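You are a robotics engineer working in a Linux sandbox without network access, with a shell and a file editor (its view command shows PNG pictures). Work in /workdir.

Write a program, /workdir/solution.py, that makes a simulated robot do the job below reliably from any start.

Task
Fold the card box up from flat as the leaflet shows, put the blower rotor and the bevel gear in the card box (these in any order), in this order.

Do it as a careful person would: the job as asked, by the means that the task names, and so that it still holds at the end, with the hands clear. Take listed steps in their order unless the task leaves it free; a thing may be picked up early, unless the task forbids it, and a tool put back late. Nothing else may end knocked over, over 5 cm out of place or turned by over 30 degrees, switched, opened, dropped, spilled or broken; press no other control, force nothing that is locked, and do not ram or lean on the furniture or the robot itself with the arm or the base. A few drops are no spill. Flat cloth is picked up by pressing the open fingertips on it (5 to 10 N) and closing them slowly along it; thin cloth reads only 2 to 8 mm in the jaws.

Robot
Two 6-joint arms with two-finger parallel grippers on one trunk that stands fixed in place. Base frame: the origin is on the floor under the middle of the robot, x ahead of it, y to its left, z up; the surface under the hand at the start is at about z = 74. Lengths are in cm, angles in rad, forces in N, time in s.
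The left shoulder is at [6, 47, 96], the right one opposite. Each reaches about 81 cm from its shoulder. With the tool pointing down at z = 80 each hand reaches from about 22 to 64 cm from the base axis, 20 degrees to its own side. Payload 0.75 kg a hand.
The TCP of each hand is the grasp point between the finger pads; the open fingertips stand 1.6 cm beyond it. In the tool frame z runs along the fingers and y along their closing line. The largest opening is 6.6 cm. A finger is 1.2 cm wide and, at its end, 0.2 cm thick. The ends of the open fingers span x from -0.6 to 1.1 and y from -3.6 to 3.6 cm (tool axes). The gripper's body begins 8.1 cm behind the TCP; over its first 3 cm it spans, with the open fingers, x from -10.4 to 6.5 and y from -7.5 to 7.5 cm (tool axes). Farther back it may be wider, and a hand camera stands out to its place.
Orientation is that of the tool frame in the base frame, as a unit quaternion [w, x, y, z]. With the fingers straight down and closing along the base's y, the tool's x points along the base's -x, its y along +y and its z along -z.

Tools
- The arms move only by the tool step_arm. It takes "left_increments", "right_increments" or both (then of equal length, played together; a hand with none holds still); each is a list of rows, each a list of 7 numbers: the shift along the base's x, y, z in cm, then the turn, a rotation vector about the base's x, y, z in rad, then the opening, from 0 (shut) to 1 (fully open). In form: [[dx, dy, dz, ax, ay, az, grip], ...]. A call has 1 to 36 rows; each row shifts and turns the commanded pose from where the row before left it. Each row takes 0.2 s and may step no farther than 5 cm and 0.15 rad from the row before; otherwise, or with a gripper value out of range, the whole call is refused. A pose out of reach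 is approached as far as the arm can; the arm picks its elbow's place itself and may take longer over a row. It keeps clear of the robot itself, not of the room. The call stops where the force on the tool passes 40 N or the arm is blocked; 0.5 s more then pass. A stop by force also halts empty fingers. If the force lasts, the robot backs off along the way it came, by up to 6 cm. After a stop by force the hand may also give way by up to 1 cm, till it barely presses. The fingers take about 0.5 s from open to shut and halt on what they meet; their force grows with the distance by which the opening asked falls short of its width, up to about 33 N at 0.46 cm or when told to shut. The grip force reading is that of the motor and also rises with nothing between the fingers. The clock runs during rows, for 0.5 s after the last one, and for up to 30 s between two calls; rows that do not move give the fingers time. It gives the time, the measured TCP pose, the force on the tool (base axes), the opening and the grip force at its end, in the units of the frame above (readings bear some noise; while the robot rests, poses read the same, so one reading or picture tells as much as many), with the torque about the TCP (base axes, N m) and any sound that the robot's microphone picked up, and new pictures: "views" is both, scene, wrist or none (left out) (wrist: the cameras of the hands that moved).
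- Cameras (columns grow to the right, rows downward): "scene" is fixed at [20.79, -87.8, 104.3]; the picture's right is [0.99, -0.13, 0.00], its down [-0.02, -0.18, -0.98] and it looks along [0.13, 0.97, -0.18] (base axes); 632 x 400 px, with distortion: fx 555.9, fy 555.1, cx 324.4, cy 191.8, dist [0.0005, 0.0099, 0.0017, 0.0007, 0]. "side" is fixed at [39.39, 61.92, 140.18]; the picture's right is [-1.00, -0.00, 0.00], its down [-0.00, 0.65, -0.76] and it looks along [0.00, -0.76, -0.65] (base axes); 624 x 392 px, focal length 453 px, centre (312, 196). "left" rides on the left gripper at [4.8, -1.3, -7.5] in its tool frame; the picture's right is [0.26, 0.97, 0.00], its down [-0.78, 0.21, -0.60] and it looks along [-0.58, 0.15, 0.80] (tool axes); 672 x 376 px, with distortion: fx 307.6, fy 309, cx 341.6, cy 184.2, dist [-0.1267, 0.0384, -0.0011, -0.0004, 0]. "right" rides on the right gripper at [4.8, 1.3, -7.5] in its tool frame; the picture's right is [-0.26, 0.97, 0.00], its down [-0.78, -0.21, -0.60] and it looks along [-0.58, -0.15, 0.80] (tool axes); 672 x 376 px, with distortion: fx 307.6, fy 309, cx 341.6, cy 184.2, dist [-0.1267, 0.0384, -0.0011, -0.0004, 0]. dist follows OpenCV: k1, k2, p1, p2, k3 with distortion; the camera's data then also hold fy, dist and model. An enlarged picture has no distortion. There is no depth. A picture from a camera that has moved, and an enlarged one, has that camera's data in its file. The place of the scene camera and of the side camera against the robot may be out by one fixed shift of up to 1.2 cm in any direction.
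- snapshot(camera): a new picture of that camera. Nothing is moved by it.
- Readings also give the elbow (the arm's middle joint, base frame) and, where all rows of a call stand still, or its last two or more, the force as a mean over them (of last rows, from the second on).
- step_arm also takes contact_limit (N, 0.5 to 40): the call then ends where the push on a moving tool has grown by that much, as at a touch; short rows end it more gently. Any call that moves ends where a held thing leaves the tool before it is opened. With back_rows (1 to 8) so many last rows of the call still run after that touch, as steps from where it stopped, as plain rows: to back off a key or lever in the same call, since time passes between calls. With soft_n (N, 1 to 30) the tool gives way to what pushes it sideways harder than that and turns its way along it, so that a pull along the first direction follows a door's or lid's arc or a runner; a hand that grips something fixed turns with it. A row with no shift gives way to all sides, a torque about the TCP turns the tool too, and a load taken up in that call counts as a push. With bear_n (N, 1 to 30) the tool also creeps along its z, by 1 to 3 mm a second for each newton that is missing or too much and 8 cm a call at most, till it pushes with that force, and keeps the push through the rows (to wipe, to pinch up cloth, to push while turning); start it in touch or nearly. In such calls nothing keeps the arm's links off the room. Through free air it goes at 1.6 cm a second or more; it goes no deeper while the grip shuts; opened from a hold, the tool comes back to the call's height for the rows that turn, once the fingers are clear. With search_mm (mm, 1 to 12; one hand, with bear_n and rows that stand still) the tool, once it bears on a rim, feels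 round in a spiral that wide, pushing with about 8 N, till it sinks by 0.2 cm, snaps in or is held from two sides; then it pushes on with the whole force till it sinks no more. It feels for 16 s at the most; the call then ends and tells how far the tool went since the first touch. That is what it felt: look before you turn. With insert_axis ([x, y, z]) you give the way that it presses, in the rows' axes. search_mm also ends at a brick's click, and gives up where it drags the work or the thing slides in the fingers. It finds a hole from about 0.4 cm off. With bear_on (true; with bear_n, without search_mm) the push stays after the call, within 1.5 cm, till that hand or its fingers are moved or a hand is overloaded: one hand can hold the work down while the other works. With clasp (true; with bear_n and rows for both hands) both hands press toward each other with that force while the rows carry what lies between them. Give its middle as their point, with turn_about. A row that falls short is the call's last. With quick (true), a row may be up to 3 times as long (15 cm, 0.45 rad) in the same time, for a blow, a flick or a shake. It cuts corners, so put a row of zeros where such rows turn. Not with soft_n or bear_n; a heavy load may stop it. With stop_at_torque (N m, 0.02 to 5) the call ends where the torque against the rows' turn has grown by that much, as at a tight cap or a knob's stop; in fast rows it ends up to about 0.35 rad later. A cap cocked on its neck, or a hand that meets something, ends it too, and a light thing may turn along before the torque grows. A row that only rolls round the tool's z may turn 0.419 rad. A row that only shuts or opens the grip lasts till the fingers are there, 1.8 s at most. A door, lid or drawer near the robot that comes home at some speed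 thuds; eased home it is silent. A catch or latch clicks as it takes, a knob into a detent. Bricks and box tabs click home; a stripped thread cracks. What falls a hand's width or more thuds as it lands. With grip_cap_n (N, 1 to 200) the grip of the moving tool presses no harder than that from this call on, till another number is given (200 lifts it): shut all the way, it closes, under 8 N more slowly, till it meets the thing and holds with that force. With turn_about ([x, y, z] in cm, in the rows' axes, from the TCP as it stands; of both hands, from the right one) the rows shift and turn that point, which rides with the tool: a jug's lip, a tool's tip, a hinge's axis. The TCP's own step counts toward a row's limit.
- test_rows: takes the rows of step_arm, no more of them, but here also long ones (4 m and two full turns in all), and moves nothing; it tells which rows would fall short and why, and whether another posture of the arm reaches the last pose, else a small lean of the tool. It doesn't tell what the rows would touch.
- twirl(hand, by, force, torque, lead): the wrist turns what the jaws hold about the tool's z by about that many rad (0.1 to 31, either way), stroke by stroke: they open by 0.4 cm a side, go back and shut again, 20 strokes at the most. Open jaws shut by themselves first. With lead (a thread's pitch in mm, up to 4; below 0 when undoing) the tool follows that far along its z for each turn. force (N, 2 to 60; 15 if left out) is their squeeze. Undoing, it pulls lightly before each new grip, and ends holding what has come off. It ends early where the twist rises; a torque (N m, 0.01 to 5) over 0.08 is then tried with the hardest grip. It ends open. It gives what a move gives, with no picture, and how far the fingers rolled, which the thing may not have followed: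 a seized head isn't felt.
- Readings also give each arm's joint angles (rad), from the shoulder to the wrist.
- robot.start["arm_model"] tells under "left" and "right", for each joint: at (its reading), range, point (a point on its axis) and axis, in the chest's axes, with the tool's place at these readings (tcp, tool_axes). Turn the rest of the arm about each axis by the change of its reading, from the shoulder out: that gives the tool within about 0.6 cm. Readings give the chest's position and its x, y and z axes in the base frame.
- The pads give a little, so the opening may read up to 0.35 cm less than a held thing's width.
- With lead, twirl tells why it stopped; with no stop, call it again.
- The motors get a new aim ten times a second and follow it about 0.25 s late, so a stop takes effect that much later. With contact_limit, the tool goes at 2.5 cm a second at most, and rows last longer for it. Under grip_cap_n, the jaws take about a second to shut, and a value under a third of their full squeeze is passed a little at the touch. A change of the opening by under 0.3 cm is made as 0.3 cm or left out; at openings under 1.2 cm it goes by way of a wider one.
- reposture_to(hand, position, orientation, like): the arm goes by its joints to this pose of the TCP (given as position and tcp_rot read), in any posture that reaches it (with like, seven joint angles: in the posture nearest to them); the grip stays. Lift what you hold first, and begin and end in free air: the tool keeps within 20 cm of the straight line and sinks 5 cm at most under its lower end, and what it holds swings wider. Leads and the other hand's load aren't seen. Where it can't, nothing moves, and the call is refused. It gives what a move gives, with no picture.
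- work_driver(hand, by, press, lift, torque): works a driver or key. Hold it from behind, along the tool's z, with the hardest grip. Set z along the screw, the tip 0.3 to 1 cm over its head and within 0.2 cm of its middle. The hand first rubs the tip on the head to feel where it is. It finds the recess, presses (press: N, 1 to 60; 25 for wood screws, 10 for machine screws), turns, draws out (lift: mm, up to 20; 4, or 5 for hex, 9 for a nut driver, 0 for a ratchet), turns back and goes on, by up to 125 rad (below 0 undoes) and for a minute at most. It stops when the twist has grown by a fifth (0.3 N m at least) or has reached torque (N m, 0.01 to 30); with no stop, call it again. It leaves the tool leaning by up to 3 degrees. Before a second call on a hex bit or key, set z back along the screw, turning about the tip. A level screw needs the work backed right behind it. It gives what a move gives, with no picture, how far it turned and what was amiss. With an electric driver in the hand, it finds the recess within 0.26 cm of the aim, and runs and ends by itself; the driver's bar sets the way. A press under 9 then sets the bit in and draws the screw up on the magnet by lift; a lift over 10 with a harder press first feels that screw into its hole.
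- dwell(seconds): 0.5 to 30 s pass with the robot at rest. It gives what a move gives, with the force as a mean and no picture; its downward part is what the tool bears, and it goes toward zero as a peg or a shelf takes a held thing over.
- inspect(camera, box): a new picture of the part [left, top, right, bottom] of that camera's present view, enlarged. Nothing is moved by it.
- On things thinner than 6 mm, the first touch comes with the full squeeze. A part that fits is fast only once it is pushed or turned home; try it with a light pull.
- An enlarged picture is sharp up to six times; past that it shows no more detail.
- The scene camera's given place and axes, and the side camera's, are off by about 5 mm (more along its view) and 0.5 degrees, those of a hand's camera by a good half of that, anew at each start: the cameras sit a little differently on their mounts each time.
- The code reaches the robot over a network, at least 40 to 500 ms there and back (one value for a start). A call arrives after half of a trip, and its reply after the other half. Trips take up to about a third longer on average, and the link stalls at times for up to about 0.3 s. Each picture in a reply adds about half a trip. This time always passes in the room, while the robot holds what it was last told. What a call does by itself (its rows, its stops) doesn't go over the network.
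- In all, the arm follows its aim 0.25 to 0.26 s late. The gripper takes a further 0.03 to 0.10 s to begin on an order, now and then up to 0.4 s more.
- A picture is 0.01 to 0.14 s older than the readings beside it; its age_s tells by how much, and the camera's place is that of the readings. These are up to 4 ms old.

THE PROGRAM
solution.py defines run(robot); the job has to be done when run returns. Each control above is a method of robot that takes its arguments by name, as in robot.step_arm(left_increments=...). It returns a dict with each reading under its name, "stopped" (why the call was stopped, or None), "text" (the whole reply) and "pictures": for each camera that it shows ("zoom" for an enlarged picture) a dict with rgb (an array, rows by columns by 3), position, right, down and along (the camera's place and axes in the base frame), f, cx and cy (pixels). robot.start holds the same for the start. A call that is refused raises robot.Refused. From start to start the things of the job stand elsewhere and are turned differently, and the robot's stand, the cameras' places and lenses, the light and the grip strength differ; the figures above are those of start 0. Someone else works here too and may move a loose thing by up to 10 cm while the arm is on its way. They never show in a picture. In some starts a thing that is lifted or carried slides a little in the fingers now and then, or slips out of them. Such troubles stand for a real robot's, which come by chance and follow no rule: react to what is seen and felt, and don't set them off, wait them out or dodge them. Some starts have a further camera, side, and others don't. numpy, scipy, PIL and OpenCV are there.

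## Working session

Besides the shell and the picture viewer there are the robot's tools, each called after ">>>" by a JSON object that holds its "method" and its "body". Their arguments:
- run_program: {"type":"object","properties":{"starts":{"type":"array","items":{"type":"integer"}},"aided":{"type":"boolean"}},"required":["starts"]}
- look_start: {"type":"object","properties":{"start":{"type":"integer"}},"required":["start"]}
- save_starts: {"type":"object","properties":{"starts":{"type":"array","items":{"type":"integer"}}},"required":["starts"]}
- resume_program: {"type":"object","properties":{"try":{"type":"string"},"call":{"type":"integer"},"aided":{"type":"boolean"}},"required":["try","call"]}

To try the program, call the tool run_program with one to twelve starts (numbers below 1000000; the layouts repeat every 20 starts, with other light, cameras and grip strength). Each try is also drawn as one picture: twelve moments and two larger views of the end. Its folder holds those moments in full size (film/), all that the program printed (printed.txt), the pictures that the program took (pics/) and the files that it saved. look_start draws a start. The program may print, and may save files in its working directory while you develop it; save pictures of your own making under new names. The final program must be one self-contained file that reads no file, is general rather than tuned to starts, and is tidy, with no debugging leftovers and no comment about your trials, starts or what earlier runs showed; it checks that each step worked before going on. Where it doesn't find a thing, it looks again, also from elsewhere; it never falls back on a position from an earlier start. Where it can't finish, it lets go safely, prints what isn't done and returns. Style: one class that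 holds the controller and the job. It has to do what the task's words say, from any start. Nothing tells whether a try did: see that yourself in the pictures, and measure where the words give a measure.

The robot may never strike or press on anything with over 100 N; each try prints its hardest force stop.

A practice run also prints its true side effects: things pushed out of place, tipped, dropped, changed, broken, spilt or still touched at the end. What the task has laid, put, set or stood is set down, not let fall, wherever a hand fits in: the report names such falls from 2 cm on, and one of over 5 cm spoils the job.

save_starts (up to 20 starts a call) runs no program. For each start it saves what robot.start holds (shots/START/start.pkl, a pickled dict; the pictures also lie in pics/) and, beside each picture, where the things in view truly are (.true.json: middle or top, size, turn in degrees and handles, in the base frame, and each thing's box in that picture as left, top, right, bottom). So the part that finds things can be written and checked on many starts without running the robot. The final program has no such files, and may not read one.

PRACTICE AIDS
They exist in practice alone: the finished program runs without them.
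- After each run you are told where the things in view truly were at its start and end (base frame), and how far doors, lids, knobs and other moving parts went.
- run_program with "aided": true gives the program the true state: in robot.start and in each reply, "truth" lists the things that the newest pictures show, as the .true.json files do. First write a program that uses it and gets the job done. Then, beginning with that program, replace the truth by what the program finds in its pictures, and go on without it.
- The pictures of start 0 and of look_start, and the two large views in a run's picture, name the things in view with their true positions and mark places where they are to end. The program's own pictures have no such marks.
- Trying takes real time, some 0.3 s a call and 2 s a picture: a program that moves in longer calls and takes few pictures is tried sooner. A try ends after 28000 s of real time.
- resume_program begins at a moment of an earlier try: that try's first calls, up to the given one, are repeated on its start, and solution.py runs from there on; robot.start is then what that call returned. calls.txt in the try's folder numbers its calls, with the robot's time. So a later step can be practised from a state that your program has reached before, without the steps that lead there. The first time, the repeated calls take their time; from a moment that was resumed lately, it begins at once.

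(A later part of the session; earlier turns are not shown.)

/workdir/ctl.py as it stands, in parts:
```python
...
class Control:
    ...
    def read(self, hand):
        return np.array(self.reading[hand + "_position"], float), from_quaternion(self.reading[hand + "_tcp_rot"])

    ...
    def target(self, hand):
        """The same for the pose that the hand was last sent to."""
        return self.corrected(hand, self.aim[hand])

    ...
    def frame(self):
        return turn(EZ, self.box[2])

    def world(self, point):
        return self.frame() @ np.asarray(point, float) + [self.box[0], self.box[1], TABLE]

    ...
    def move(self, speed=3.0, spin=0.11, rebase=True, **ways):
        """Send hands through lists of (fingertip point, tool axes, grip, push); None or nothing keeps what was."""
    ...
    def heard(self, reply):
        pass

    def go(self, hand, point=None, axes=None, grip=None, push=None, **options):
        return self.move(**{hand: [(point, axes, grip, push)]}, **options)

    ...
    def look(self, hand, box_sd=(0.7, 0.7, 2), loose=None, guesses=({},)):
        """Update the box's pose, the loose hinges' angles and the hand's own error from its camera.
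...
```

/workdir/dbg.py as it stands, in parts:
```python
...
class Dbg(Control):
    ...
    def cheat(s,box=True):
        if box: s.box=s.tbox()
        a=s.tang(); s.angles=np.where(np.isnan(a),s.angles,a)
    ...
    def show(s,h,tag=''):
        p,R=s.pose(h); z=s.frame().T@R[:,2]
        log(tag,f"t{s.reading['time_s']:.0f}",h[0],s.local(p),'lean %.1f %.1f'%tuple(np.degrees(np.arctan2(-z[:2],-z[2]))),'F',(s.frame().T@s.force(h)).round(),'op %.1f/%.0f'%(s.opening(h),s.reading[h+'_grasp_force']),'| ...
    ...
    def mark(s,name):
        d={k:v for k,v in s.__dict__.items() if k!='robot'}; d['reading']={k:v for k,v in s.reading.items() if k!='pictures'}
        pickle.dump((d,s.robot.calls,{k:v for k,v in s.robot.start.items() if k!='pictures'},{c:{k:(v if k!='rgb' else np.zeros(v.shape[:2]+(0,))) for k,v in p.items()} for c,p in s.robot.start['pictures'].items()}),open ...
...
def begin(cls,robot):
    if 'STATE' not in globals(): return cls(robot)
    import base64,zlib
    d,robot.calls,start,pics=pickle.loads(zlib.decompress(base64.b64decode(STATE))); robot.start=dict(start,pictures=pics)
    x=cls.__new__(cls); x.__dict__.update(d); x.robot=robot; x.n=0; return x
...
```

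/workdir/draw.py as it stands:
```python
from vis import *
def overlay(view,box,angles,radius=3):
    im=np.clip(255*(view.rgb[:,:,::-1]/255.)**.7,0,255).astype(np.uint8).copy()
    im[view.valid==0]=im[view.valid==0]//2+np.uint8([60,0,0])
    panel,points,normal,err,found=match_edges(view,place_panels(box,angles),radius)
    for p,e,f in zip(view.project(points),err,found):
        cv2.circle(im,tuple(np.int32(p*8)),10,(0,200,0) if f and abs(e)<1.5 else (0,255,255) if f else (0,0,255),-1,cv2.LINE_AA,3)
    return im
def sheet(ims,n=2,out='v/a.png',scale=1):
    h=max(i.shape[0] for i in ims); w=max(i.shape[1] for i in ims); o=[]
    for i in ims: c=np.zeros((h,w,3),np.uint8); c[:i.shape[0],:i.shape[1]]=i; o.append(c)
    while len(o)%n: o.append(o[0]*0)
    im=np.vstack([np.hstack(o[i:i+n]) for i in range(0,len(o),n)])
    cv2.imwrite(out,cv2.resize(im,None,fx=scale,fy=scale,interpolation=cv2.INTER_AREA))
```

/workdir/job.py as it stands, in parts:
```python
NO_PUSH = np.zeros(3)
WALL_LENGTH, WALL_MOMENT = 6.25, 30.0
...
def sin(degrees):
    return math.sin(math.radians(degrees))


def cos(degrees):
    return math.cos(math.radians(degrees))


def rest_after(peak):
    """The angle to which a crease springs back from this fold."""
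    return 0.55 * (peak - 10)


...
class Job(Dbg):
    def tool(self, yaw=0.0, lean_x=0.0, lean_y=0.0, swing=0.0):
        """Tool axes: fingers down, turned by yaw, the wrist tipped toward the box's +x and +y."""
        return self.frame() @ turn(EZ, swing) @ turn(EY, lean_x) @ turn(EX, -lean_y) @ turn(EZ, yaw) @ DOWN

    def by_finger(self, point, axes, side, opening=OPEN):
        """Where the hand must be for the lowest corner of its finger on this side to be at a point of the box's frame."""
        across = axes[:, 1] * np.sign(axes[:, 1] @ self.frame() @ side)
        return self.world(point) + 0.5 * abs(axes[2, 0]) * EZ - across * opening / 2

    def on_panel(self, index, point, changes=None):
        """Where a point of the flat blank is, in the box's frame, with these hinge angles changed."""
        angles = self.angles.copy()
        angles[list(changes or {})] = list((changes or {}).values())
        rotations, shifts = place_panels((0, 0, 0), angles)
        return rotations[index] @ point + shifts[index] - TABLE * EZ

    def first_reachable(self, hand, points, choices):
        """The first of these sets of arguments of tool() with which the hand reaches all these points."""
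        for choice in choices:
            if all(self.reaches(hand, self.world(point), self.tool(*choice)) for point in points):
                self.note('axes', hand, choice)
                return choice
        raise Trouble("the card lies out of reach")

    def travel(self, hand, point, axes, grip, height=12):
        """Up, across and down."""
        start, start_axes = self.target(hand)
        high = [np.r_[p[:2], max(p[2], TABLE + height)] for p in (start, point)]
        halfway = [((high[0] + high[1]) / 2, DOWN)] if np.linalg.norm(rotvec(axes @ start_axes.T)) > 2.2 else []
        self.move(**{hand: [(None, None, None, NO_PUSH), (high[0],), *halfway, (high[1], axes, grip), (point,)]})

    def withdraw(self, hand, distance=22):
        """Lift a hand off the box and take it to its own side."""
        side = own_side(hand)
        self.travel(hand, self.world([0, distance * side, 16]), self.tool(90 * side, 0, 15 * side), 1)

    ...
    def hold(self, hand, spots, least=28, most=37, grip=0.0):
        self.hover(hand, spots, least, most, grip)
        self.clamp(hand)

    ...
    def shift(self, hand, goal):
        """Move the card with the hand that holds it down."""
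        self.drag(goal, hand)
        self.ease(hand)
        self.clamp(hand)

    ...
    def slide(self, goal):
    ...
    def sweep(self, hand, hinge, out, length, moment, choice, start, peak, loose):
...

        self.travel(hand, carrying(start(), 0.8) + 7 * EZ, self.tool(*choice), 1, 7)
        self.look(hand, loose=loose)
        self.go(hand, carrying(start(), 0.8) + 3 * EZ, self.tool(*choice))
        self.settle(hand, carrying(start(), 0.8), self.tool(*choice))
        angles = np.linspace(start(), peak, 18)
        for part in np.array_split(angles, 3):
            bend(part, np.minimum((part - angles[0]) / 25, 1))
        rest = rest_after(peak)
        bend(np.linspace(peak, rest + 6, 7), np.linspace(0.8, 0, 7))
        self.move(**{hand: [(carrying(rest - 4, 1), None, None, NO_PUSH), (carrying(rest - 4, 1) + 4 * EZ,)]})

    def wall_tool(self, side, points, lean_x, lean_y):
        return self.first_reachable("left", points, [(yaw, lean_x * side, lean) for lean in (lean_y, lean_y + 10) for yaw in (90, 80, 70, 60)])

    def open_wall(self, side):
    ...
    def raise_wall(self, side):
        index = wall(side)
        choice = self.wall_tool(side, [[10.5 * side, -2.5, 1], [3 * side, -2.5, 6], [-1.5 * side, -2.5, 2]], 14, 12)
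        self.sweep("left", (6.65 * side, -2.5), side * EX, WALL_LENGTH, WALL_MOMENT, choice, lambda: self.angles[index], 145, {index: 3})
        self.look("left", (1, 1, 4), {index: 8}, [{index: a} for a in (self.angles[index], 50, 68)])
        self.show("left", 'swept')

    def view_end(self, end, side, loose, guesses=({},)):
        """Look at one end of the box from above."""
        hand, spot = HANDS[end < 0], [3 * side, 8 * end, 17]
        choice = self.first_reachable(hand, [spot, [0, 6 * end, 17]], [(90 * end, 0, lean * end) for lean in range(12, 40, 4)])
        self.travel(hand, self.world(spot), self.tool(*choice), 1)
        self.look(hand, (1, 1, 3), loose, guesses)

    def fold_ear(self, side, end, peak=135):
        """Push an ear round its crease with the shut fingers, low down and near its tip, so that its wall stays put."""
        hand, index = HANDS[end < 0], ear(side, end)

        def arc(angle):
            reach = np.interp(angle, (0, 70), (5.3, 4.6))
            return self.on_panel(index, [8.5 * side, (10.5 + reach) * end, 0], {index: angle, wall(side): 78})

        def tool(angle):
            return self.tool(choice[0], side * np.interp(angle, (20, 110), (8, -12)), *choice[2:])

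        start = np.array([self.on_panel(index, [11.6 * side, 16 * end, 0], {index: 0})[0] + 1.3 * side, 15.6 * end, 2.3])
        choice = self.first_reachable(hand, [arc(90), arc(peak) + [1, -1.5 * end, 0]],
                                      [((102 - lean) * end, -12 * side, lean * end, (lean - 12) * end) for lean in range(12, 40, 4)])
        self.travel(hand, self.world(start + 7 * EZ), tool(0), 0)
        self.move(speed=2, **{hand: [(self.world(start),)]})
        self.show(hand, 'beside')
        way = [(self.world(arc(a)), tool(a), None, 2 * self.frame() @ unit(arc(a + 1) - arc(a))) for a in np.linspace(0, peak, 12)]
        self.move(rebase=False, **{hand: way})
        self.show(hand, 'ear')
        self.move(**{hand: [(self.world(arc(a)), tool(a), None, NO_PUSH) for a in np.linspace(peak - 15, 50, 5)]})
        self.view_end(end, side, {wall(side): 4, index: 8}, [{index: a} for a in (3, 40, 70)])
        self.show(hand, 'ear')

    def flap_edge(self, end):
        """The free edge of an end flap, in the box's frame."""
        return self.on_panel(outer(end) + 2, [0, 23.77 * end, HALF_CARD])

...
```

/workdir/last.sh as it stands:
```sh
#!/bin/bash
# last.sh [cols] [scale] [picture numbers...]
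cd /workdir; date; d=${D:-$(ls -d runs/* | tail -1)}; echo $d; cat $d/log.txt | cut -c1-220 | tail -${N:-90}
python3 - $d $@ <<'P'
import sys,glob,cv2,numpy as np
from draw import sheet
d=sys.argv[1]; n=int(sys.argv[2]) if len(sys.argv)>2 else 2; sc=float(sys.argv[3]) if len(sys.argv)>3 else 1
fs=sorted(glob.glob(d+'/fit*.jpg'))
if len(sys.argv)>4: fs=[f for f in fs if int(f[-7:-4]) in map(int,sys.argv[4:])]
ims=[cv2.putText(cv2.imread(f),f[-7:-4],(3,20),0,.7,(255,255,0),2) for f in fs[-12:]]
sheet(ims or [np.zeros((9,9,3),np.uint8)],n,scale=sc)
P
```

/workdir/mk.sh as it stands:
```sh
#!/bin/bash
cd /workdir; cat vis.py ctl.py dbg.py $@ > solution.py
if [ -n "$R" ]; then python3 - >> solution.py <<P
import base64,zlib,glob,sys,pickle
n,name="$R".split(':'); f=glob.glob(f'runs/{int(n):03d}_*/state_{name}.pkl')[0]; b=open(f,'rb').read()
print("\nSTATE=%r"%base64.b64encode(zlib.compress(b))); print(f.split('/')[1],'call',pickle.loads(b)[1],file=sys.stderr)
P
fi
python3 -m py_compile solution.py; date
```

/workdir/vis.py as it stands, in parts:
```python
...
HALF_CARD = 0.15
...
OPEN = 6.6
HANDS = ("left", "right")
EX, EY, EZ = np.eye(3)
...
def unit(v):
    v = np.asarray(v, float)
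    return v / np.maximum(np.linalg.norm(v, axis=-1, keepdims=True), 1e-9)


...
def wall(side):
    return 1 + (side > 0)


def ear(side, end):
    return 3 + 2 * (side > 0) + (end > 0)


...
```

View /workdir/v/a.png

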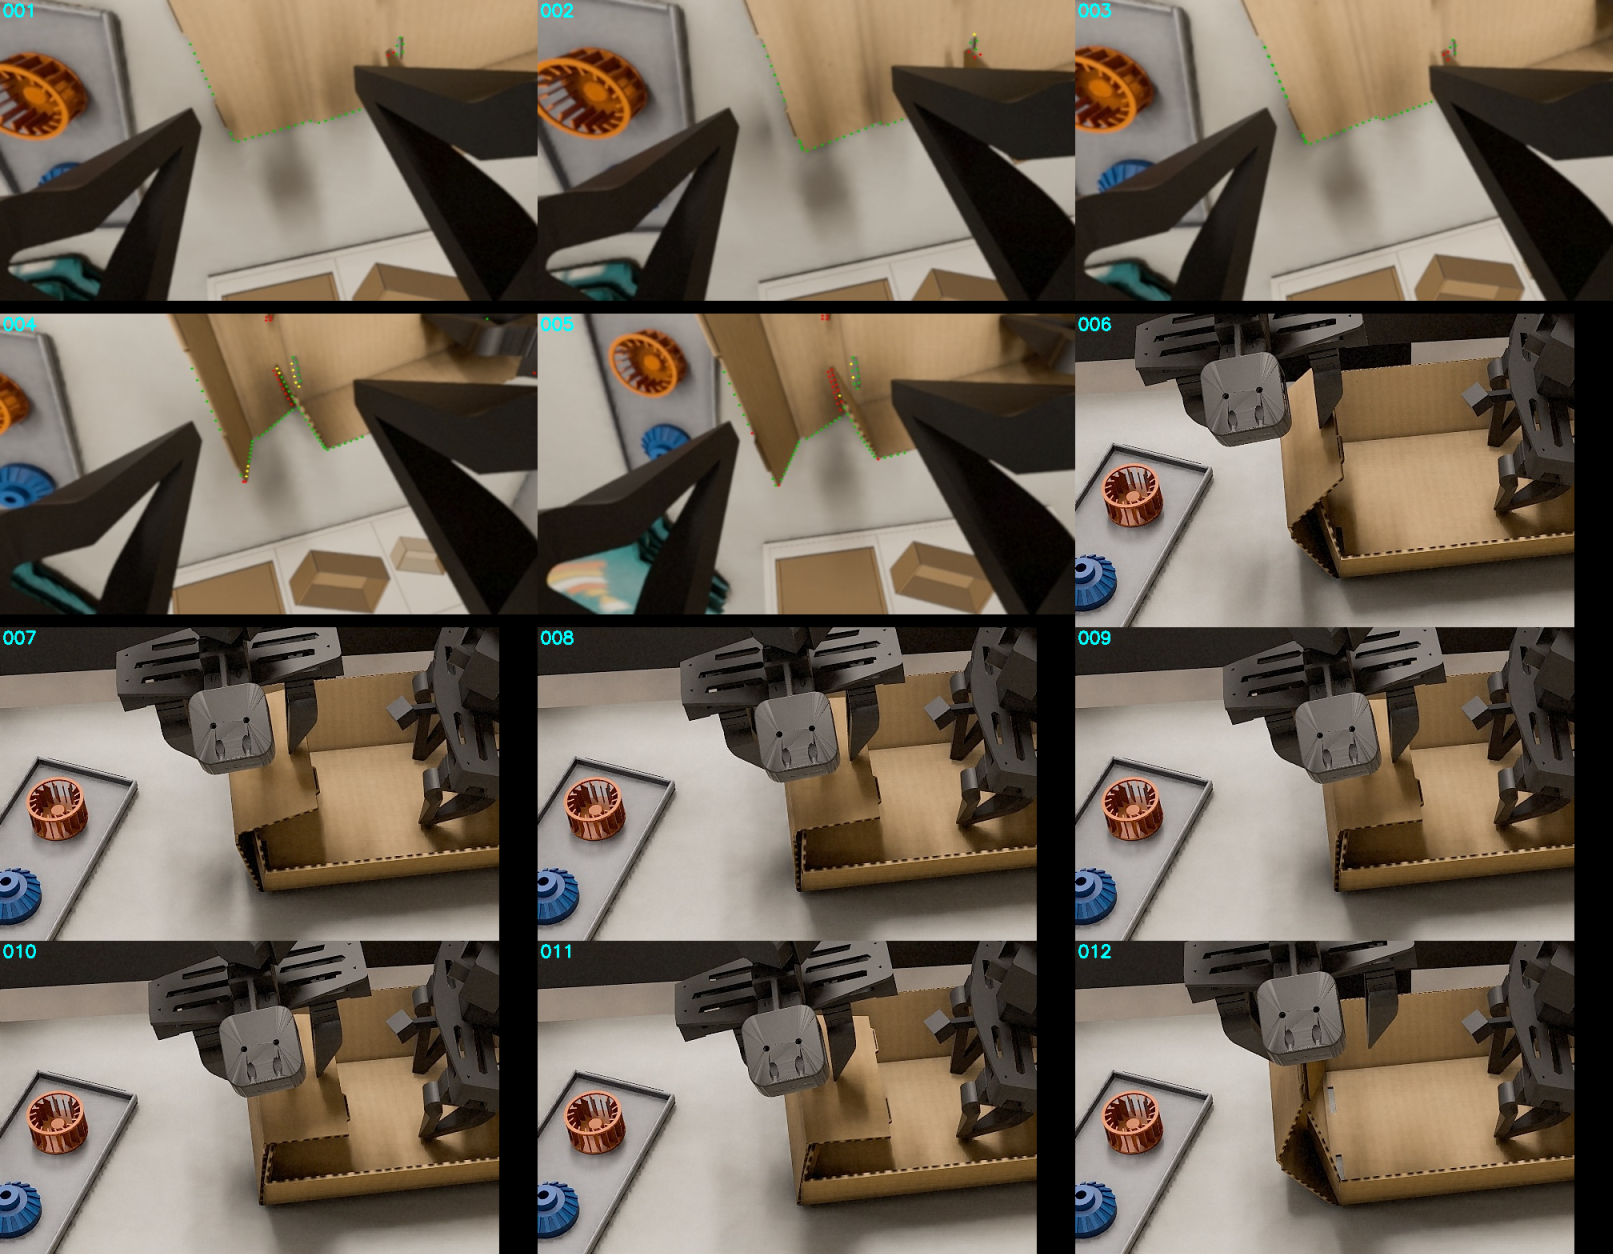

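```bash
cd /workdir; grep -l dwell e*.py; cat > e27.py <<'E'
def run_(robot):
    x=begin(Job,robot); x.cheat(); side=-1; hand='left'; out=side*EX; hinge=(6.65*side,-2.5); length=WALL_LENGTH
    choice = x.wall_tool(side, [[10.5 * side, -2.5, 1], [3 * side, -2.5, 6], [-1.5 * side, -2.5, 2]], 14, 12)
    def at(radius, height): return x.by_finger([*hinge, HALF_CARD + height] + out * radius, x.tool(*choice), out)
    def carrying(a): return at((length - 1.35) * cos(a) + 0.15 * sin(a), (length - 1.35) * sin(a) - 0.15 * cos(a))
    def bend(angles, shares):
        pushes = [share * 30 / (length - 1.35) * (EZ * cos(a) - x.frame() @ out * sin(a)) for a, share in zip(angles, shares)]
        x.move(speed=1.2, rebase=False, left=[(carrying(a), None, None, push) for a, push in zip(angles, pushes)])
        x.show(hand, 'to %d'%angles[-1])
    x.travel(hand,carrying(55)+6*EZ,x.tool(*choice),1,7); x.go(hand,carrying(55))
    for wait in (0,0,10,30,30):
        bend(np.linspace(60,145,9),np.linspace(0,1,9))
        if wait: x.reading=robot.dwell(seconds=wait); x.heard(x.reading); x.show(hand,'dwelt %d'%wait)
        bend(np.linspace(140,55,8),np.linspace(.6,0,8))
        x.reading=robot.dwell(seconds=3); x.heard(x.reading); x.show(hand,'rest')
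    x.reading=robot.dwell(seconds=30); x.heard(x.reading); x.show(hand,'rest30')
E
R=51:w-1 ./mk.sh job.py e27.py
```

```text
e13.py
e2.py
e4.py
e6.py
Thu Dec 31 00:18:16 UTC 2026051_start10 call 76
```

>>> {"method": "resume_program", "body": {"try": "051_start10", "call": 76, "aided": true}}

```text
start 10: the program ran to its end; ended at 275 s after 21 calls; force stops 0; side effects: om box is still touched; picture: runs/056_start10/film.png
truly, at the start (base frame, cm): card box middle [35.0, 14.2, 74.1], turned -90.0 degrees; blower rotor middle [31.6, -16.5, 75.7], turned -112.0 degrees; card box inside top [35.4, 14.2, 74.3], turned -90.0 degrees; bevel gear middle [39.0, -19.6, 75.6], turned -112.0 degrees; card box left back ear middle [44.8, 27.6, 74.1], turned to 0.0 degrees (shut 90.0, open 0.0); card box left outer wall middle [35.1, 28.2, 74.1], turned to 0.0 degrees (shut 90.0, open 0.0); card box left wall top middle [35.1, 31.7, 74.1], turned to 0.0 degrees (shut 90.0, open 0.0); card box back wall middle [44.9, 14.2, 74.1], turned to 0.0 degrees (shut 90.0, open 0.0); card box left inner wall middle [35.1, 35.1, 74.1], turned to 0.0 degrees (shut 90.0, open 0.0); card box right inner wall middle [35.0, -6.7, 74.1], turned to 0.0 degrees (shut 90.0, open 0.0); order tray middle [35.3, -18.0, 74.6], turned -112.0 degrees; card box right wall top middle [35.0, -3.3, 74.1], turned to 0.0 degrees (shut 90.0, open 0.0); card box right outer wall middle [35.0, 0.2, 74.1], turned to 0.0 degrees (shut 90.0, open 0.0); card box left front ear middle [25.4, 27.7, 74.1], turned to 0.0 degrees (shut 90.0, open 0.0); card box right front ear middle [25.3, 0.7, 74.1], turned to 0.0 degrees (shut 90.0, open 0.0); card box right back ear middle [44.7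, 0.7, 74.1], turned to 0.0 degrees (shut 90.0, open 0.0)
truly, at the end (base frame, cm): card box middle [38.9, 16.8, 74.1], turned -92.0 degrees; blower rotor middle [31.6, -16.5, 75.7], turned -112.0 degrees; card box inside top [39.3, 16.8, 74.3], turned -92.0 degrees; bevel gear middle [39.0, -19.6, 75.6], turned -112.0 degrees; card box right outer wall middle [38.4, 2.8, 74.2], turned to 0.0 degrees (shut 90.0, open 0.0); card box front wall middle [32.0, 17.1, 77.3], turned to 85.4 degrees (shut 90.0, open 0.0); card box right back ear middle [46.0, 3.0, 77.0], turned to -0.8 degrees (shut 90.0, open 0.0); card box right wall top middle [38.2, -0.7, 74.2], turned to 0.2 degrees (shut 90.0, open 0.0); card box right front ear middle [31.1, 3.7, 77.1], turned to -7.8 degrees (shut 90.0, open 0.0); card box right inner wall middle [38.1, -4.1, 74.2], turned to -0.0 degrees (shut 90.0, open 0.0); card box back wall middle [46.6, 16.5, 77.2], turned to 71.5 degrees (shut 90.0, open 0.0); card box left front ear middle [32.2, 30.6, 77.1], turned to -7.8 degrees (shut 90.0, open 0.0); card box left outer wall middle [39.5, 30.8, 74.2], turned to 0.0 degrees (shut 90.0, open 0.0); card box left back ear middle [47.1, 30.0, 77.0], turned to -0.8 degrees (shut 90.0, open 0.0); card box left wall top middle [39.7, 34.3, 74.2], turned to -0.0 degrees (shut 90.0, open 0.0); order tray middle [35.3, -18.0, 74.6], turned -112.0 degrees
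truly, parts that move: card box left back ear turns from 90 (shut) to 0 (open) degrees: 0 at the start, -0.8 to 0 on the way, -0.8 at the end; card box left outer wall turns from 90 (shut) to 0 (open) degrees: 0 at the start, 0 to 0 on the way, 0 at the end; card box left wall top turns from 90 (shut) to 0 (open) degrees: 0 at the start, 0 to 0 on the way, -0 at the end; card box back wall turns from 90 (shut) to 0 (open) degrees: 0 at the start, 0 to 71.6 on the way, 71.5 at the end; card box left inner wall turns from 90 (shut) to 0 (open) degrees: 0 at the start, 0 to 0 on the way, -0 at the end; card box right inner wall turns from 90 (shut) to 0 (open) degrees: 0 at the start, 0 to 0 on the way, -0 at the end; card box right wall top turns from 90 (shut) to 0 (open) degrees: 0 at the start, 0 to 0.2 on the way, 0.2 at the end; card box right outer wall turns from 90 (shut) to 0 (open) degrees: 0 at the start, 0 to 0 on the way, 0 at the end
```

```bash
cd /workdir; ./last.sh
```

```text
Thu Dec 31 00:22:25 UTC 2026
runs/056_start10
axes left (90, -14, 12)
to 145 t131 l [ 0.55 -2.53  4.25] lean -14.5 12.5 F [-9.  3.  9.] op 6.6/1 | F140 B72 rf-9 lf-9 rb-1 lb-1 box[38.7 16.7 -2. ] t0
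to 55 t133 l [-6.33 -2.48  5.09] lean -14.4 12.3 F [ 3. -3. -1.] op 6.6/0 | F76 B72 rf-1 lf-1 rb-1 lb-1 box[38.7 16.7 -2. ] t0
rest t137 l [-6.43 -2.47  5.06] lean -14.3 12.2 F [ 2. -2. -0.] op 6.6/0 | F76 B72 rf-1 lf-1 rb-1 lb-1 box[38.7 16.7 -2. ] t0
to 145 t140 l [ 0.58 -2.6   4.06] lean -14.6 12.4 F [-10.   5.  10.] op 6.6/1 | F142 B72 rf-13 lf-13 rb-1 lb-1 box[38.7 16.7 -2. ] t0
to 55 t142 l [-6.48 -2.59  5.04] lean -14.4 12.4 F [ 2. -3.  0.] op 6.6/0 | F79 B72 rf-3 lf-3 rb-1 lb-1 box[38.7 16.7 -2. ] t0
rest t146 l [-6.53 -2.55  5.  ] lean -14.4 12.4 F [ 2. -3.  0.] op 6.6/0 | F79 B72 rf-3 lf-3 rb-1 lb-1 box[38.7 16.7 -2. ] t0
to 145 t149 l [ 0.64 -2.62  4.34] lean -14.9 12.6 F [-8.  4.  8.] op 6.6/1 | F140 B72 rf-9 lf-9 rb-1 lb-1 box[38.7 16.7 -2. ] t0
dwelt 10 t159 l [ 0.76 -2.63  4.17] lean -14.9 12.5 F [-6.  3.  6.] op 6.6/1 | F142 B72 rf-15 lf-15 rb-1 lb-1 box[38.8 16.7 -2. ] t0
to 55 t162 l [-6.45 -2.49  5.04] lean -14.2 12.1 F [ 3. -3. -2.] op 6.6/0 | F84 B72 rf-4 lf-4 rb-1 lb-1 box[38.8 16.7 -2. ] t0
rest t166 l [-6.5  -2.44  5.02] lean -14.1 12.0 F [ 3. -3. -2.] op 6.6/0 | F84 B72 rf-4 lf-4 rb-1 lb-1 box[38.8 16.8 -2. ] t0
to 145 t168 l [ 0.71 -2.57  4.27] lean -14.8 12.3 F [-9.  4. 10.] op 6.6/1 | F141 B72 rf-10 lf-10 rb-1 lb-1 box[38.8 16.8 -2. ] t0
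dwelt 30 t199 l [ 0.97 -2.55  4.08] lean -14.8 12.4 F [-5.  1.  6.] op 6.6/1 | F143 B72 rf-19 lf-19 rb-1 lb-1 box[38.9 16.8 -2. ] t0
to 55 t201 l [-6.46 -2.56  4.96] lean -14.2 12.1 F [ 3. -4. -1.] op 6.6/0 | F85 B72 rf-8 lf-8 rb-1 lb-1 box[38.9 16.8 -2. ] t0
rest t205 l [-6.49 -2.53  4.93] lean -14.4 12.3 F [ 3. -3. -1.] op 6.6/0 | F85 B72 rf-8 lf-8 rb-1 lb-1 box[38.9 16.8 -2. ] t0
to 145 t208 l [ 0.72 -2.52  4.26] lean -14.8 12.7 F [-6.  4.  8.] op 6.6/1 | F140 B72 rf-12 lf-12 rb-1 lb-1 box[38.9 16.8 -2. ] t0
dwelt 30 t238 l [ 0.89 -2.5   4.12] lean -14.7 12.5 F [-4.  1.  6.] op 6.6/0 | F142 B72 rf-17 lf-17 rb-1 lb-1 box[38.9 16.8 -2. ] t0
to 55 t241 l [-6.41 -2.48  5.14] lean -14.2 12.1 F [ 3. -4. -2.] op 6.6/0 | F85 B72 rf-8 lf-8 rb-1 lb-1 box[38.9 16.8 -2. ] t0
rest t244 l [-6.46 -2.41  5.11] lean -14.2 12.1 F [ 3. -2. -2.] op 6.6/0 | F85 B72 rf-8 lf-8 rb-1 lb-1 box[38.9 16.8 -2. ] t0
rest30 t275 l [-6.6  -2.36  5.17] lean -14.2 12.1 F [ 1.  0. -1.] op 6.6/0 | F85 B72 rf-8 lf-8 rb-1 lb-1 box[38.9 16.8 -2. ] t0
```

```bash
cd /workdir; cp job.py job_old3.py; python3 - <<'P'
s=open('job.py').read()
s=s.replace('''    """The angle to which a crease springs back from this fold."""
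    return 0.55 * (peak - 10)''','''    """The angle to which a crease springs back from this fold, once it has been held."""
    return 0.6 * peak''')
s=s.replace('''        rest = rest_after(peak)
        bend(np.linspace(peak, rest + 6, 7), np.linspace(0.8, 0, 7))
        self.move(**{hand: [(carrying(rest - 4, 1), None, None, NO_PUSH), (carrying(rest - 4, 1) + 4 * EZ,)]})''','''        self.keep(14); self.show(hand, 'held')
        rest = rest_after(peak)
        bend(np.linspace(peak, rest, 7), np.linspace(0.8, 0, 7))
        self.move(**{hand: [(carrying(rest - 12, 1), None, None, NO_PUSH), (carrying(rest - 12, 1) + 4 * EZ,)]})''')
s=s.replace("(self.angles[index], 50, 68)","(self.angles[index], 60, 83)")
s=s.replace("{index: angle, wall(side): 78})","{index: angle, wall(side): 85})")
s=s.replace("[11.6 * side, 16 * end, 0], {index: 0})[0] + 1.3 * side, 15.6 * end, 2.3])","[11.6 * side, 16 * end, 0], {index: -8})[0] + 1.3 * side, 15.6 * end, 2.1])")
s=s.replace("""        self.show(hand, 'ear')
        self.move(**{hand: [(self.world(arc(a)), tool(a), None, NO_PUSH) for a in np.linspace(peak - 15, 50, 5)]})""","""        self.show(hand, 'ear')
        self.keep(10); self.show(hand, 'held')
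        self.move(**{hand: [(self.world(arc(a)), tool(a), None, NO_PUSH) for a in np.linspace(peak - 15, 60, 5)]})""")
s=s.replace("for a in (3, 40, 70)","for a in (0, 45, 80)")
s=s.replace('''    def wall_tool(''','''    def keep(self, seconds):
        """Hold a fold: the longer a crease is held, the less it springs back."""
        self.reading = self.robot.dwell(seconds=seconds)
        self.heard(self.reading)

    def wall_tool(''')
open('job.py','w').write(s)
P
cat > e28.py <<'E'
def run_(robot):
    x=begin(Job,robot); x.cheat(); CY=17
    x.slide([32,CY,0]); x.mark('a')
    for side in (1,-1):
        x.hold('right',[(0.5*side,-13.5)],grip=1)
        if side<0: x.withdraw('left'); x.shift('right',[37.5,CY,0])
        x.open_wall(side)
        x.travel('left',x.world([6*side,0,10]),x.target('left')[1],1)
        x.hold('right',[(-1.2*side,-9.2)])
        x.raise_wall(side); x.mark('w%d'%side)
        x.withdraw('left',12)
    L=lambda e:{wall(1):4,wall(-1):4,ear(1,e):5,ear(-1,e):5}
    x.view_end(1,-1,L(1)); x.fold_ear(-1,1); x.view_end(1,1,L(1)); x.fold_ear(1,1); x.mark('e1')
    x.withdraw('right'); x.hold('left',[(0,3)],16,22,grip=1)
    x.view_end(-1,-1,L(-1)); x.fold_ear(-1,-1); x.shift('left',[32,CY,0]); x.view_end(-1,1,L(-1)); x.fold_ear(1,-1); x.mark('e2')
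E
./mk.sh job.py e28.py
```

```text
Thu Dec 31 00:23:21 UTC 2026
```

>>> {"method": "run_program", "body": {"starts": [10], "aided": true}}

```text
start 10: the program ran to its end; ended at 248 s after 142 calls; force stops 1, the hardest at 46 N; side effects: om box back is still touched; om box left back ear is still touched; picture: runs/057_start10/film.png
truly, at the start (base frame, cm): card box middle [35.0, 14.2, 74.1], turned -90.0 degrees; blower rotor middle [31.6, -16.5, 75.7], turned -112.0 degrees; card box inside top [35.4, 14.2, 74.3], turned -90.0 degrees; bevel gear middle [39.0, -19.6, 75.6], turned -112.0 degrees; card box left back ear middle [44.8, 27.6, 74.1], turned to 0.0 degrees (shut 90.0, open 0.0); card box left outer wall middle [35.1, 28.2, 74.1], turned to 0.0 degrees (shut 90.0, open 0.0); card box left wall top middle [35.1, 31.7, 74.1], turned to 0.0 degrees (shut 90.0, open 0.0); card box back wall middle [44.9, 14.2, 74.1], turned to 0.0 degrees (shut 90.0, open 0.0); card box left inner wall middle [35.1, 35.1, 74.1], turned to 0.0 degrees (shut 90.0, open 0.0); card box right inner wall middle [35.0, -6.7, 74.1], turned to 0.0 degrees (shut 90.0, open 0.0); order tray middle [35.3, -18.0, 74.6], turned -112.0 degrees; card box right wall top middle [35.0, -3.3, 74.1], turned to 0.0 degrees (shut 90.0, open 0.0); card box right outer wall middle [35.0, 0.2, 74.1], turned to 0.0 degrees (shut 90.0, open 0.0); card box left front ear middle [25.4, 27.7, 74.1], turned to 0.0 degrees (shut 90.0, open 0.0); card box right front ear middle [25.3, 0.7, 74.1], turned to 0.0 degrees (shut 90.0, open 0.0); card box right back ear middle [44.7, 0.7, 74.1], turned to 0.0 degrees (shut 90.0, open 0.0)
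truly, at the end (base frame, cm): card box middle [35.9, 14.8, 74.2], turned -81.0 degrees; blower rotor middle [31.6, -16.5, 75.7], turned -112.0 degrees; card box inside top [36.3, 14.8, 74.3], turned -81.0 degrees; bevel gear middle [39.0, -19.6, 75.6], turned -112.0 degrees; card box left back ear middle [39.6, 28.9, 77.1], turned to 8.2 degrees (shut 90.0, open 0.0); card box right outer wall middle [38.1, 0.9, 74.2], turned to 0.6 degrees (shut 90.0, open 0.0); card box right back ear middle [44.5, 2.5, 77.2], turned to -8.0 degrees (shut 90.0, open 0.0); card box right wall top middle [38.6, -2.5, 74.2], turned to 0.4 degrees (shut 90.0, open 0.0); card box left outer wall middle [33.8, 28.6, 74.2], turned to 0.0 degrees (shut 90.0, open 0.0); card box right front ear middle [30.3, 0.3, 77.0], turned to -11.0 degrees (shut 90.0, open 0.0); card box left wall top middle [33.3, 32.1, 74.2], turned to 1.2 degrees (shut 90.0, open 0.0); card box back wall middle [42.0, 15.7, 77.3], turned to 98.7 degrees (shut 90.0, open 0.0); card box right inner wall middle [39.1, -5.9, 74.3], turned to -0.0 degrees (shut 90.0, open 0.0); card box left front ear middle [30.2, 24.4, 77.7], turned to 91.2 degrees (shut 90.0, open 0.0); card box left inner wall middle [32.8, 35.4, 74.3], turned to 1.3 degrees (shut 90.0, open 0.0); card box front wall middle [28.8, 13.7, 77.3], turned to 79.4 degrees (shut 90.0, open 0.0)
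truly, parts that move: card box left back ear turns from 90 (shut) to 0 (open) degrees: 0 at the start, -20.3 to 11.4 on the way, 8.2 at the end; card box left outer wall turns from 90 (shut) to 0 (open) degrees: 0 at the start, -2.3 to 0.2 on the way, 0 at the end; card box left wall top turns from 90 (shut) to 0 (open) degrees: 0 at the start, 0 to 2.1 on the way, 1.2 at the end; card box back wall turns from 90 (shut) to 0 (open) degrees: 0 at the start, 0 to 143.7 on the way, 98.7 at the end; card box left inner wall turns from 90 (shut) to 0 (open) degrees: 0 at the start, 0 to 1.3 on the way, 1.3 at the end; card box right inner wall turns from 90 (shut) to 0 (open) degrees: 0 at the start, 0 to 0 on the way, -0 at the end; card box right wall top turns from 90 (shut) to 0 (open) degrees: 0 at the start, 0 to 0.4 on the way, 0.4 at the end; card box right outer wall turns from 90 (shut) to 0 (open) degrees: 0 at the start, 0 to 1 on the way, 0.6 at the end
```

```bash
cd /workdir; N=120 ./last.sh 3 0.8 | grep -v miss
```

```text
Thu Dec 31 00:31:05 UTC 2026
runs/057_start10
 look2 r 10+196/91 box [35.01 14.7  -0.07] d [0. 0. 0.] w [-0.7  1.7 -2.2] 
slid [32. 17.  0.] t21 l [-1.23  7.57  0.43] lean 1.5 12.4 F [-2.  1.  4.] op 0.0/25 |  box[32.2 16.3  1. ] t0
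slid [32. 17.  0.] t21 r [-0.01 -7.23  0.41] lean -0.5 -18.7 F [ 6.  4. 11.] op 0.0/26 |  box[32.2 16.3  1. ] t0
 look3 l 9+129/99 box [32.04 16.51 -0.22] d [0.  0.  0.1] w [-2.7 -0.6  3.2] 
MARK a call 13
axes right (-90, 0, -28, -0.0)
 look4 r 13+170/86 box [32.31 16.58  0.06] d [ 0.    0.   -0.03] w [-0.1  2.5 -2.2] 
clamp [  0.   0. -29.] t32 r [  0.47 -13.55   0.43] lean 0.9 -28.8 F [ 8. 13. 24.] op 6.6/0 |  box[32.2 16.3  1. ] t0
axes left (90, 9, 8)
 look5 l 24+96/113 box [32.41 17.13  0.65] d [0.   0.   0.11] w [-2.2 -0.2  3.3] 
up t58 l [  4.1  -10.09   5.3 ] lean 12.0 6.6 F [ 6. -7. -3.] op 6.6/0 | B21 box[31.7 15.9  2. ] t0
 look6 l 30+84/100 9+90/139 9+90/139 box [31.82 16.15  2.07] d [0.   0.   0.14] w [-2.2  0.1  3.1] B21
scooped t60 l [11.89 -8.62  8.64] lean 8.6 8.7 F [-7.  6.  0.] op 6.6/0 | B21 box[31.6 15.8  2. ] t0
axes right (-90, 0, -28, -0.0)
 look7 r 9+175/94 box [31.94 16.39  1.55] d [ 0.    0.   -0.05] w [-0.4  2.4 -2.1] B21
clamp [  0.   0. -23.] t73 r [-1.45 -9.59  0.42] lean 0.9 -28.1 F [ 6.  7. 23.] op 0.0/26 | B21 box[31.8 15.8  2. ] t0
axes left (90, 14, 12)
 look8 l 9+83/131 box [31.92 16.19  1.62] d [0.   0.   0.08] w [-2.1 -0.2  3. ] B21
57.64 t82 l [ 5.99 -2.45  5.48] lean 14.8 12.9 F [10. -3. -2.] op 6.6/1 | B61 box[31.6 15.6  2. ] t0
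101.32 t84 l [ 1.35 -2.4   6.06] lean 16.3 11.7 F [ 9. -3. -1.] op 6.6/0 | B111 box[31.6 15.6  2. ] t0
145.00 t86 l [-0.88 -2.43  4.51] lean 14.8 12.2 F [ 4.  1. 13.] op 6.6/0 | B140 rb-8 lb-8 box[31.6 15.6  3. ] t0
held t101 l [-1.11 -2.42  4.23] lean 14.9 12.0 F [ 3. -1.  9.] op 6.6/0 | B144 rb-20 lb-20 box[31.6 15.6  3. ] t0
87.00 t103 l [ 3.95 -2.35  6.16] lean 14.0 12.6 F [-5.  3.  1.] op 6.6/0 | B86 rb-8 lb-8 box[31.6 15.6  3. ] t0
 look9 l 239+116/97 23+108/101 24+109/115 box [31.57 15.95  1.7 ] d [0.   0.   0.07] w [-2.2  0.3  3. ] B74
swept t104 l [ 6.19 -2.    9.66] lean 14.1 12.5 F [-1.  1. -3.] op 6.6/0 | B86 rb-8 lb-8 box[31.6 15.6  3. ] t0
MARK w1 call 67
axes right (-90, 0, -28, -0.0)
 look10 r 27+217/82 box [31.86 16.31  1.95] d [ 0.    0.   -0.05] w [-0.3  2.7 -2.1] B74
clamp [  0.   0. -23.] t117 r [ -0.35 -13.66   0.41] lean 0.5 -27.8 F [ 5.  8. 23.] op 6.6/0 | B85 rb-8 lb-8 box[31.8 16.1  2. ] t0
slid [37.5  17.    1.95] t123 r [ -0.44 -13.06   0.44] lean 0.5 -27.4 F [-6. -2. 14.] op 6.6/0 | B85 rb-8 lb-8 box[36.8 17.4  3. ] t0
clamp [  0.    0.  -28.7] t129 r [ -0.71 -13.42   0.42] lean 0.7 -27.4 F [10. 13. 23.] op 6.6/1 | B85 rb-8 lb-8 box[36.6 17.2  4. ] t0
axes left (90, -9, 8)
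 look11 l 8+258/143 box [36.81 17.46  3.42] d [0.   0.   0.01] w [-2.7  0.7  3. ] B74
up t154 l [-7.36 -8.98  5.55] lean -9.2 7.5 F [-10.   6.   3.] op 6.6/0 | F53 B85 rb-8 lb-8 box[36.6 16.6  2. ] t0
 look12 l 7+260/73 6+262/75 7+263/73 box [37.04 16.96  2.07] d [0.   0.   0.12] w [-2.7  0.2  3.1] F20 B74
scooped t155 l [-11.    -9.27   7.97] lean -10.0 8.6 F [ 2. -4. -2.] op 6.6/0 | F24 B85 rb-8 lb-8 box[36.6 16.6  2. ] t0
axes right (-90, 0, -28, -0.0)
 look13 r 33+148/77 box [37.16 17.67  2.35] d [ 0.    0.   -0.15] w [-0.5  2.5 -2.1] F20 B74
clamp [  0.   0. -29.] t168 r [ -0.55 -10.04   0.26] lean 3.5 -28.7 F [ 5. 12. 23.] op 0.0/26 | F24 B85 rb-8 lb-8 box[36.9 16.8  3. ] t0
axes left (90, -14, 12)
 look14 l 7+249/84 box [37.15 17.21  2.39] d [0.   0.   0.09] w [-2.9  0.1  3.1] F22 B74
58.03 t175 l [-5.59 -2.67  5.13] lean -14.6 13.0 F [-4.  2. -6.] op 6.6/0 | F68 B85 rb-8 lb-8 box[36.9 16.8  2. ] t0
101.51 t177 l [-1.99 -2.49  5.87] lean -15.0 13.4 F [-8.  3.  0.] op 6.6/0 | F110 B85 rb-8 lb-8 box[36.9 16.8  2. ] t0
145.00 t179 l [ 0.28 -2.55  4.32] lean -14.3 12.8 F [-11.   6.  14.] op 6.6/0 | F141 B85 rf-10 lf-10 rb-8 lb-8 box[36.9 16.8  2. ] t0
held t194 l [ 0.58 -2.53  3.98] lean -14.3 12.5 F [-7.  3.  9.] op 6.6/0 | F145 B85 rf-25 lf-25 rb-8 lb-8 box[37.  16.8  2. ] t0
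87.00 t196 l [-3.73 -2.36  5.92] lean -14.1 12.6 F [ 4. -3. -2.] op 6.6/1 | F90 B85 rf-11 lf-11 rb-8 lb-8 box[37.  16.8  2. ] t0
 look15 l 539+358/57 24+354/67 128+358/58 box [36.96 16.95  0.99] d [0.   0.   0.31] w [-3.5 -0.2  3.1] F88 B74
swept t197 l [-5.42 -2.19  9.83] lean -14.8 12.5 F [-0.  0. -3.] op 6.6/0 | F86 B85 rf-11 lf-11 rb-8 lb-8 box[37.  16.8  2. ] t0
MARK w-1 call 125
axes left (90, 0, 12)
 look16 l 27+218/69 box [36.63 16.95  1.37] d [0.   0.   0.23] w [-3.4  0.2  3.1] F85 B80
axes left (90, 12, 12, 0)
beside t207 l [-9.3  15.74  2.09] lean -7.9 12.0 F [ 1. -1.  2.] op 0.0/23 | F86 B85 rf-11 lf-11 rb-8 lb-8 box[37.  16.8  2. ] t0
ear t210 l [-3.89  7.18  2.32] lean 12.4 12.6 F [-1.  1.  2.] op 0.0/23 | F80 B85 rf-11 lf152 rb-8 lb-8 Ro1 Lt1 box[37.4 16.5  0. ] t0
held t221 l [-4.    7.14  2.21] lean 12.5 12.5 F [-1.  1.  2.] op 0.0/22 | F80 B85 rf-11 lf153 rb-8 lb-8 Ro1 Lt1 box[37.4 16.5  0. ] t0
axes left (90, 0, 12)
 look17 l 59+201/63 28+201/68 21+203/73 box [36.87 16.78 -0.75] d [0.   0.   0.16] w [-3.3  0.7  3.2] F79 B80 lf80
ear t226 l [-3.7   8.08 16.95] lean -0.2 11.8 F [-0.  1. -3.] op 6.6/0 | F79 B85 rf-11 lf91 rb-8 lb-8 Ro1 Lt1 box[37.4 16.5  0. ] t0
axes left (90, 0, 12)
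 look18 l 21+175/118 box [36.96 16.61 -0.41] d [ 0.    0.   -0.05] w [-3.4  0.7  3.2] F78 B81 lf84 lb-7
axes left (90, -12, 12, 0)
beside t233 l [ 9.7  15.59  2.13] lean 7.6 11.8 F [ 1. -0.  2.] op 0.0/26 | F79 B85 rf-11 lf91 rb-8 lb-8 Ro1 Lt1 box[37.4 16.5  0. ] t0
ear t236 l [ 5.17 10.25  2.77] lean -13.1 11.1 F [-10.  29.  20.] op 0.0/25 | F79 B108 rf-11 lf91 rb-8 lb11 Ro1 Lo-2 Lt2 Li1 box[36.3 15.3  6. ] t1
held t247 l [ 5.53 10.05  2.71] lean -13.5 11.4 F [-4. 20. 14.] op 0.0/25 | F79 B107 rf-11 lf91 rb-8 lb10 Ro1 Lo-2 Lt2 Li1 box[36.5 15.   6. ] t0
  # ['stopped in row 2 (right hand): the force on the tool passed its limit at 46 N (the readings are from after the stop); the commanded pose is now the measured one']
le "solution.py", line 611, in run
    try: run_(Counted(robot))
         ~~~~^^^^^^^^^^^^^^^^
  File "solution.py", line 981, in run_
    x.view_end(1,-1,L(1)); x.fold_ear(-1,1); x.view_end(1,1,L(1)); x.fold_ear(1,1); x.mark('e1')
                                                                   ~~~~~~~~~~^^^^^
  File "solution.py", line 871, in fold_ear
    self.move(**{hand: [(self.world(arc(a)), tool(a), None, NO_PUSH) for a in np.linspace(peak - 15, 60, 5)]})
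    ~~~~~~~~~^^^^^^^^^^^^^^^^^^^^^^^^^^^^^^^^^^^^^^^^^^^^^^^^^^^^^^^^^^^^^^^^^^^^^^^^^^^^^^^^^^^^^^^^^^^^^^^^^
  File "solution.py", line 487, in move
    raise Trouble("a move was stopped")
<run_path>.Trouble: a move was stopped
```

```bash
cd /workdir; python3 - <<'P'
s=open('job.py').read()
a=s.index("    def fold_ear("); b=s.index("    def flap_edge(")
s=s[:a]+'''    def fold_ear(self, side, end, peak=132):
        """Push an ear round its crease with one fingertip, low down and near its end, so that its wall stays put."""
        hand, index = HANDS[end < 0], ear(side, end)

        def arc(angle):
            reach = np.interp(angle, (0, 70), (5.1, 4.6))
            return self.on_panel(index, [8.2 * side, (10.5 + reach) * end, 0], {index: angle, wall(side): 85})

        def at(angle, opening, newtons):
            axes = self.tool(choice[0], side * np.interp(angle, (20, 110), (8, -12)), *choice[2:])
            push = newtons * self.frame() @ unit(arc(angle + 1) - arc(angle))
            return self.by_finger(arc(angle), axes, side * EX, opening), axes, opening / OPEN, push

        def ahead(angle):
            return at(angle, np.interp(angle, (0, 50, 90, 112), (5, 2.4, 2.4, 0)), 2 * (angle > -10))

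        choice = self.first_reachable(hand, [arc(90), arc(peak) + [1, -1.5 * end, 0]],
                                      [((102 - lean) * end, -12 * side, lean * end, (lean - 12) * end) for lean in range(12, 40, 4)])
        start, axes, grip, _ = ahead(-28)
        self.travel(hand, start + 7 * EZ, axes, grip)
        self.go(hand, start, speed=2)
        self.show(hand, 'beside')
        for part in np.array_split(np.linspace(-16, peak, 16), 4):
            self.move(rebase=False, **{hand: [ahead(a) for a in part]}); self.show(hand, part[-1])
        self.keep(10); self.show(hand, 'held')
        self.move(**{hand: [at(a, 0, 0) for a in np.linspace(peak - 15, 65, 5)]})
        self.view_end(end, side, {wall(side): 4, index: 8}, [{index: a} for a in (0, 45, 85)])
        self.show(hand, 'ear')

'''+s[b:]
s=s.replace('''        self.look("left", (1, 1, 4), {index: 8}, [{index: a} for a in (self.angles[index], 60, 83)])''','''        ears = [ear(side, end) for end in (-1, 1)]
        self.look("left", (1, 1, 4), {index: 6, **dict.fromkeys(ears, 3)}, [{}, {index: 60}, {index: 85, **dict.fromkeys(ears, -8)}])''')
open('job.py','w').write(s)
P
cat > e29.py <<'E'
def run_(robot):
    x=begin(Job,robot); x.cheat(False); CY=17; x.withdraw('left',12)
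    L=lambda e:{wall(1):4,wall(-1):4,ear(1,e):5,ear(-1,e):5}
    x.view_end(1,-1,L(1)); x.fold_ear(-1,1); x.view_end(1,1,L(1)); x.fold_ear(1,1); x.mark('e1')
    x.withdraw('right'); x.hold('left',[(0,3)],16,22,grip=1)
    x.view_end(-1,-1,L(-1)); x.fold_ear(-1,-1); x.shift('left',[32,CY,0]); x.view_end(-1,1,L(-1)); x.fold_ear(1,-1); x.mark('e2')
E
R=57:w-1 ./mk.sh job.py e29.py
```

```text
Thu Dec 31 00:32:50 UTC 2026057_start10 call 125
```

>>> {"method": "resume_program", "body": {"try": "057_start10", "call": 125, "aided": true}}

```text
start 10: the program ran to its end; ended at 336 s after 60 calls; force stops 0; side effects: om box is still touched; picture: runs/058_start10/film.png
truly, at the start (base frame, cm): card box middle [35.0, 14.2, 74.1], turned -90.0 degrees; blower rotor middle [31.6, -16.5, 75.7], turned -112.0 degrees; card box inside top [35.4, 14.2, 74.3], turned -90.0 degrees; bevel gear middle [39.0, -19.6, 75.6], turned -112.0 degrees; card box left back ear middle [44.8, 27.6, 74.1], turned to 0.0 degrees (shut 90.0, open 0.0); card box left outer wall middle [35.1, 28.2, 74.1], turned to 0.0 degrees (shut 90.0, open 0.0); card box left wall top middle [35.1, 31.7, 74.1], turned to 0.0 degrees (shut 90.0, open 0.0); card box back wall middle [44.9, 14.2, 74.1], turned to 0.0 degrees (shut 90.0, open 0.0); card box left inner wall middle [35.1, 35.1, 74.1], turned to 0.0 degrees (shut 90.0, open 0.0); card box right inner wall middle [35.0, -6.7, 74.1], turned to 0.0 degrees (shut 90.0, open 0.0); order tray middle [35.3, -18.0, 74.6], turned -112.0 degrees; card box right wall top middle [35.0, -3.3, 74.1], turned to 0.0 degrees (shut 90.0, open 0.0); card box right outer wall middle [35.0, 0.2, 74.1], turned to 0.0 degrees (shut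 90.0, open 0.0); card box left front ear middle [25.4, 27.7, 74.1], turned to 0.0 degrees (shut 90.0, open 0.0); card box right front ear middle [25.3, 0.7, 74.1], turned to 0.0 degrees (shut 90.0, open 0.0); card box right back ear middle [44.7, 0.7, 74.1], turned to 0.0 degrees (shut 90.0, open 0.0)
truly, at the end (base frame, cm): card box middle [32.0, 16.3, 74.1], turned -86.0 degrees; blower rotor middle [31.6, -16.5, 75.7], turned -112.0 degrees; card box inside top [32.4, 16.3, 74.3], turned -86.0 degrees; bevel gear middle [39.0, -19.6, 75.6], turned -112.0 degrees; card box left front ear middle [26.9, 26.8, 77.7], turned to 83.3 degrees (shut 90.0, open 0.0); card box front wall middle [24.7, 15.8, 77.2], turned to 77.7 degrees (shut 90.0, open 0.0); card box left back ear middle [35.5, 27.4, 77.7], turned to 84.2 degrees (shut 90.0, open 0.0); card box back wall middle [39.3, 16.8, 77.3], turned to 79.2 degrees (shut 90.0, open 0.0); card box left outer wall middle [31.0, 30.3, 74.2], turned to 0.0 degrees (shut 90.0, open 0.0); card box left wall top middle [30.7, 33.7, 74.2], turned to -0.0 degrees (shut 90.0, open 0.0); card box right front ear middle [28.4, 5.5, 77.7], turned to 89.6 degrees (shut 90.0, open 0.0); card box right back ear middle [37.1, 5.8, 77.7], turned to 83.1 degrees (shut 90.0, open 0.0); card box left inner wall middle [30.5, 37.2, 74.2], turned to -0.0 degrees (shut 90.0, open 0.0); card box right outer wall middle [33.1, 2.3, 74.1], turned to -0.0 degrees (shut 90.0, open 0.0); card box right wall top middle [33.3, -1.1, 74.2], turned to 0.3 degrees (shut 90.0, open 0.0); card box right inner wall middle [33.6, -4.6, 74.2], turned to -0.0 degrees (shut 90.0, open 0.0)
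truly, parts that move: card box left back ear turns from 90 (shut) to 0 (open) degrees: 0 at the start, -20.3 to 142.1 on the way, 84.2 at the end; card box left outer wall turns from 90 (shut) to 0 (open) degrees: 0 at the start, 0 to 0.2 on the way, 0 at the end; card box left wall top turns from 90 (shut) to 0 (open) degrees: 0 at the start, 0 to 0 on the way, -0 at the end; card box back wall turns from 90 (shut) to 0 (open) degrees: 0 at the start, 0 to 143.7 on the way, 79.2 at the end; card box left inner wall turns from 90 (shut) to 0 (open) degrees: 0 at the start, 0 to 0 on the way, -0 at the end; card box right inner wall turns from 90 (shut) to 0 (open) degrees: 0 at the start, 0 to 0 on the way, -0 at the end; card box right wall top turns from 90 (shut) to 0 (open) degrees: 0 at the start, 0 to 0.4 on the way, 0.3 at the end; card box right outer wall turns from 90 (shut) to 0 (open) degrees: 0 at the start, 0 to 1 on the way, -0 at the end
```

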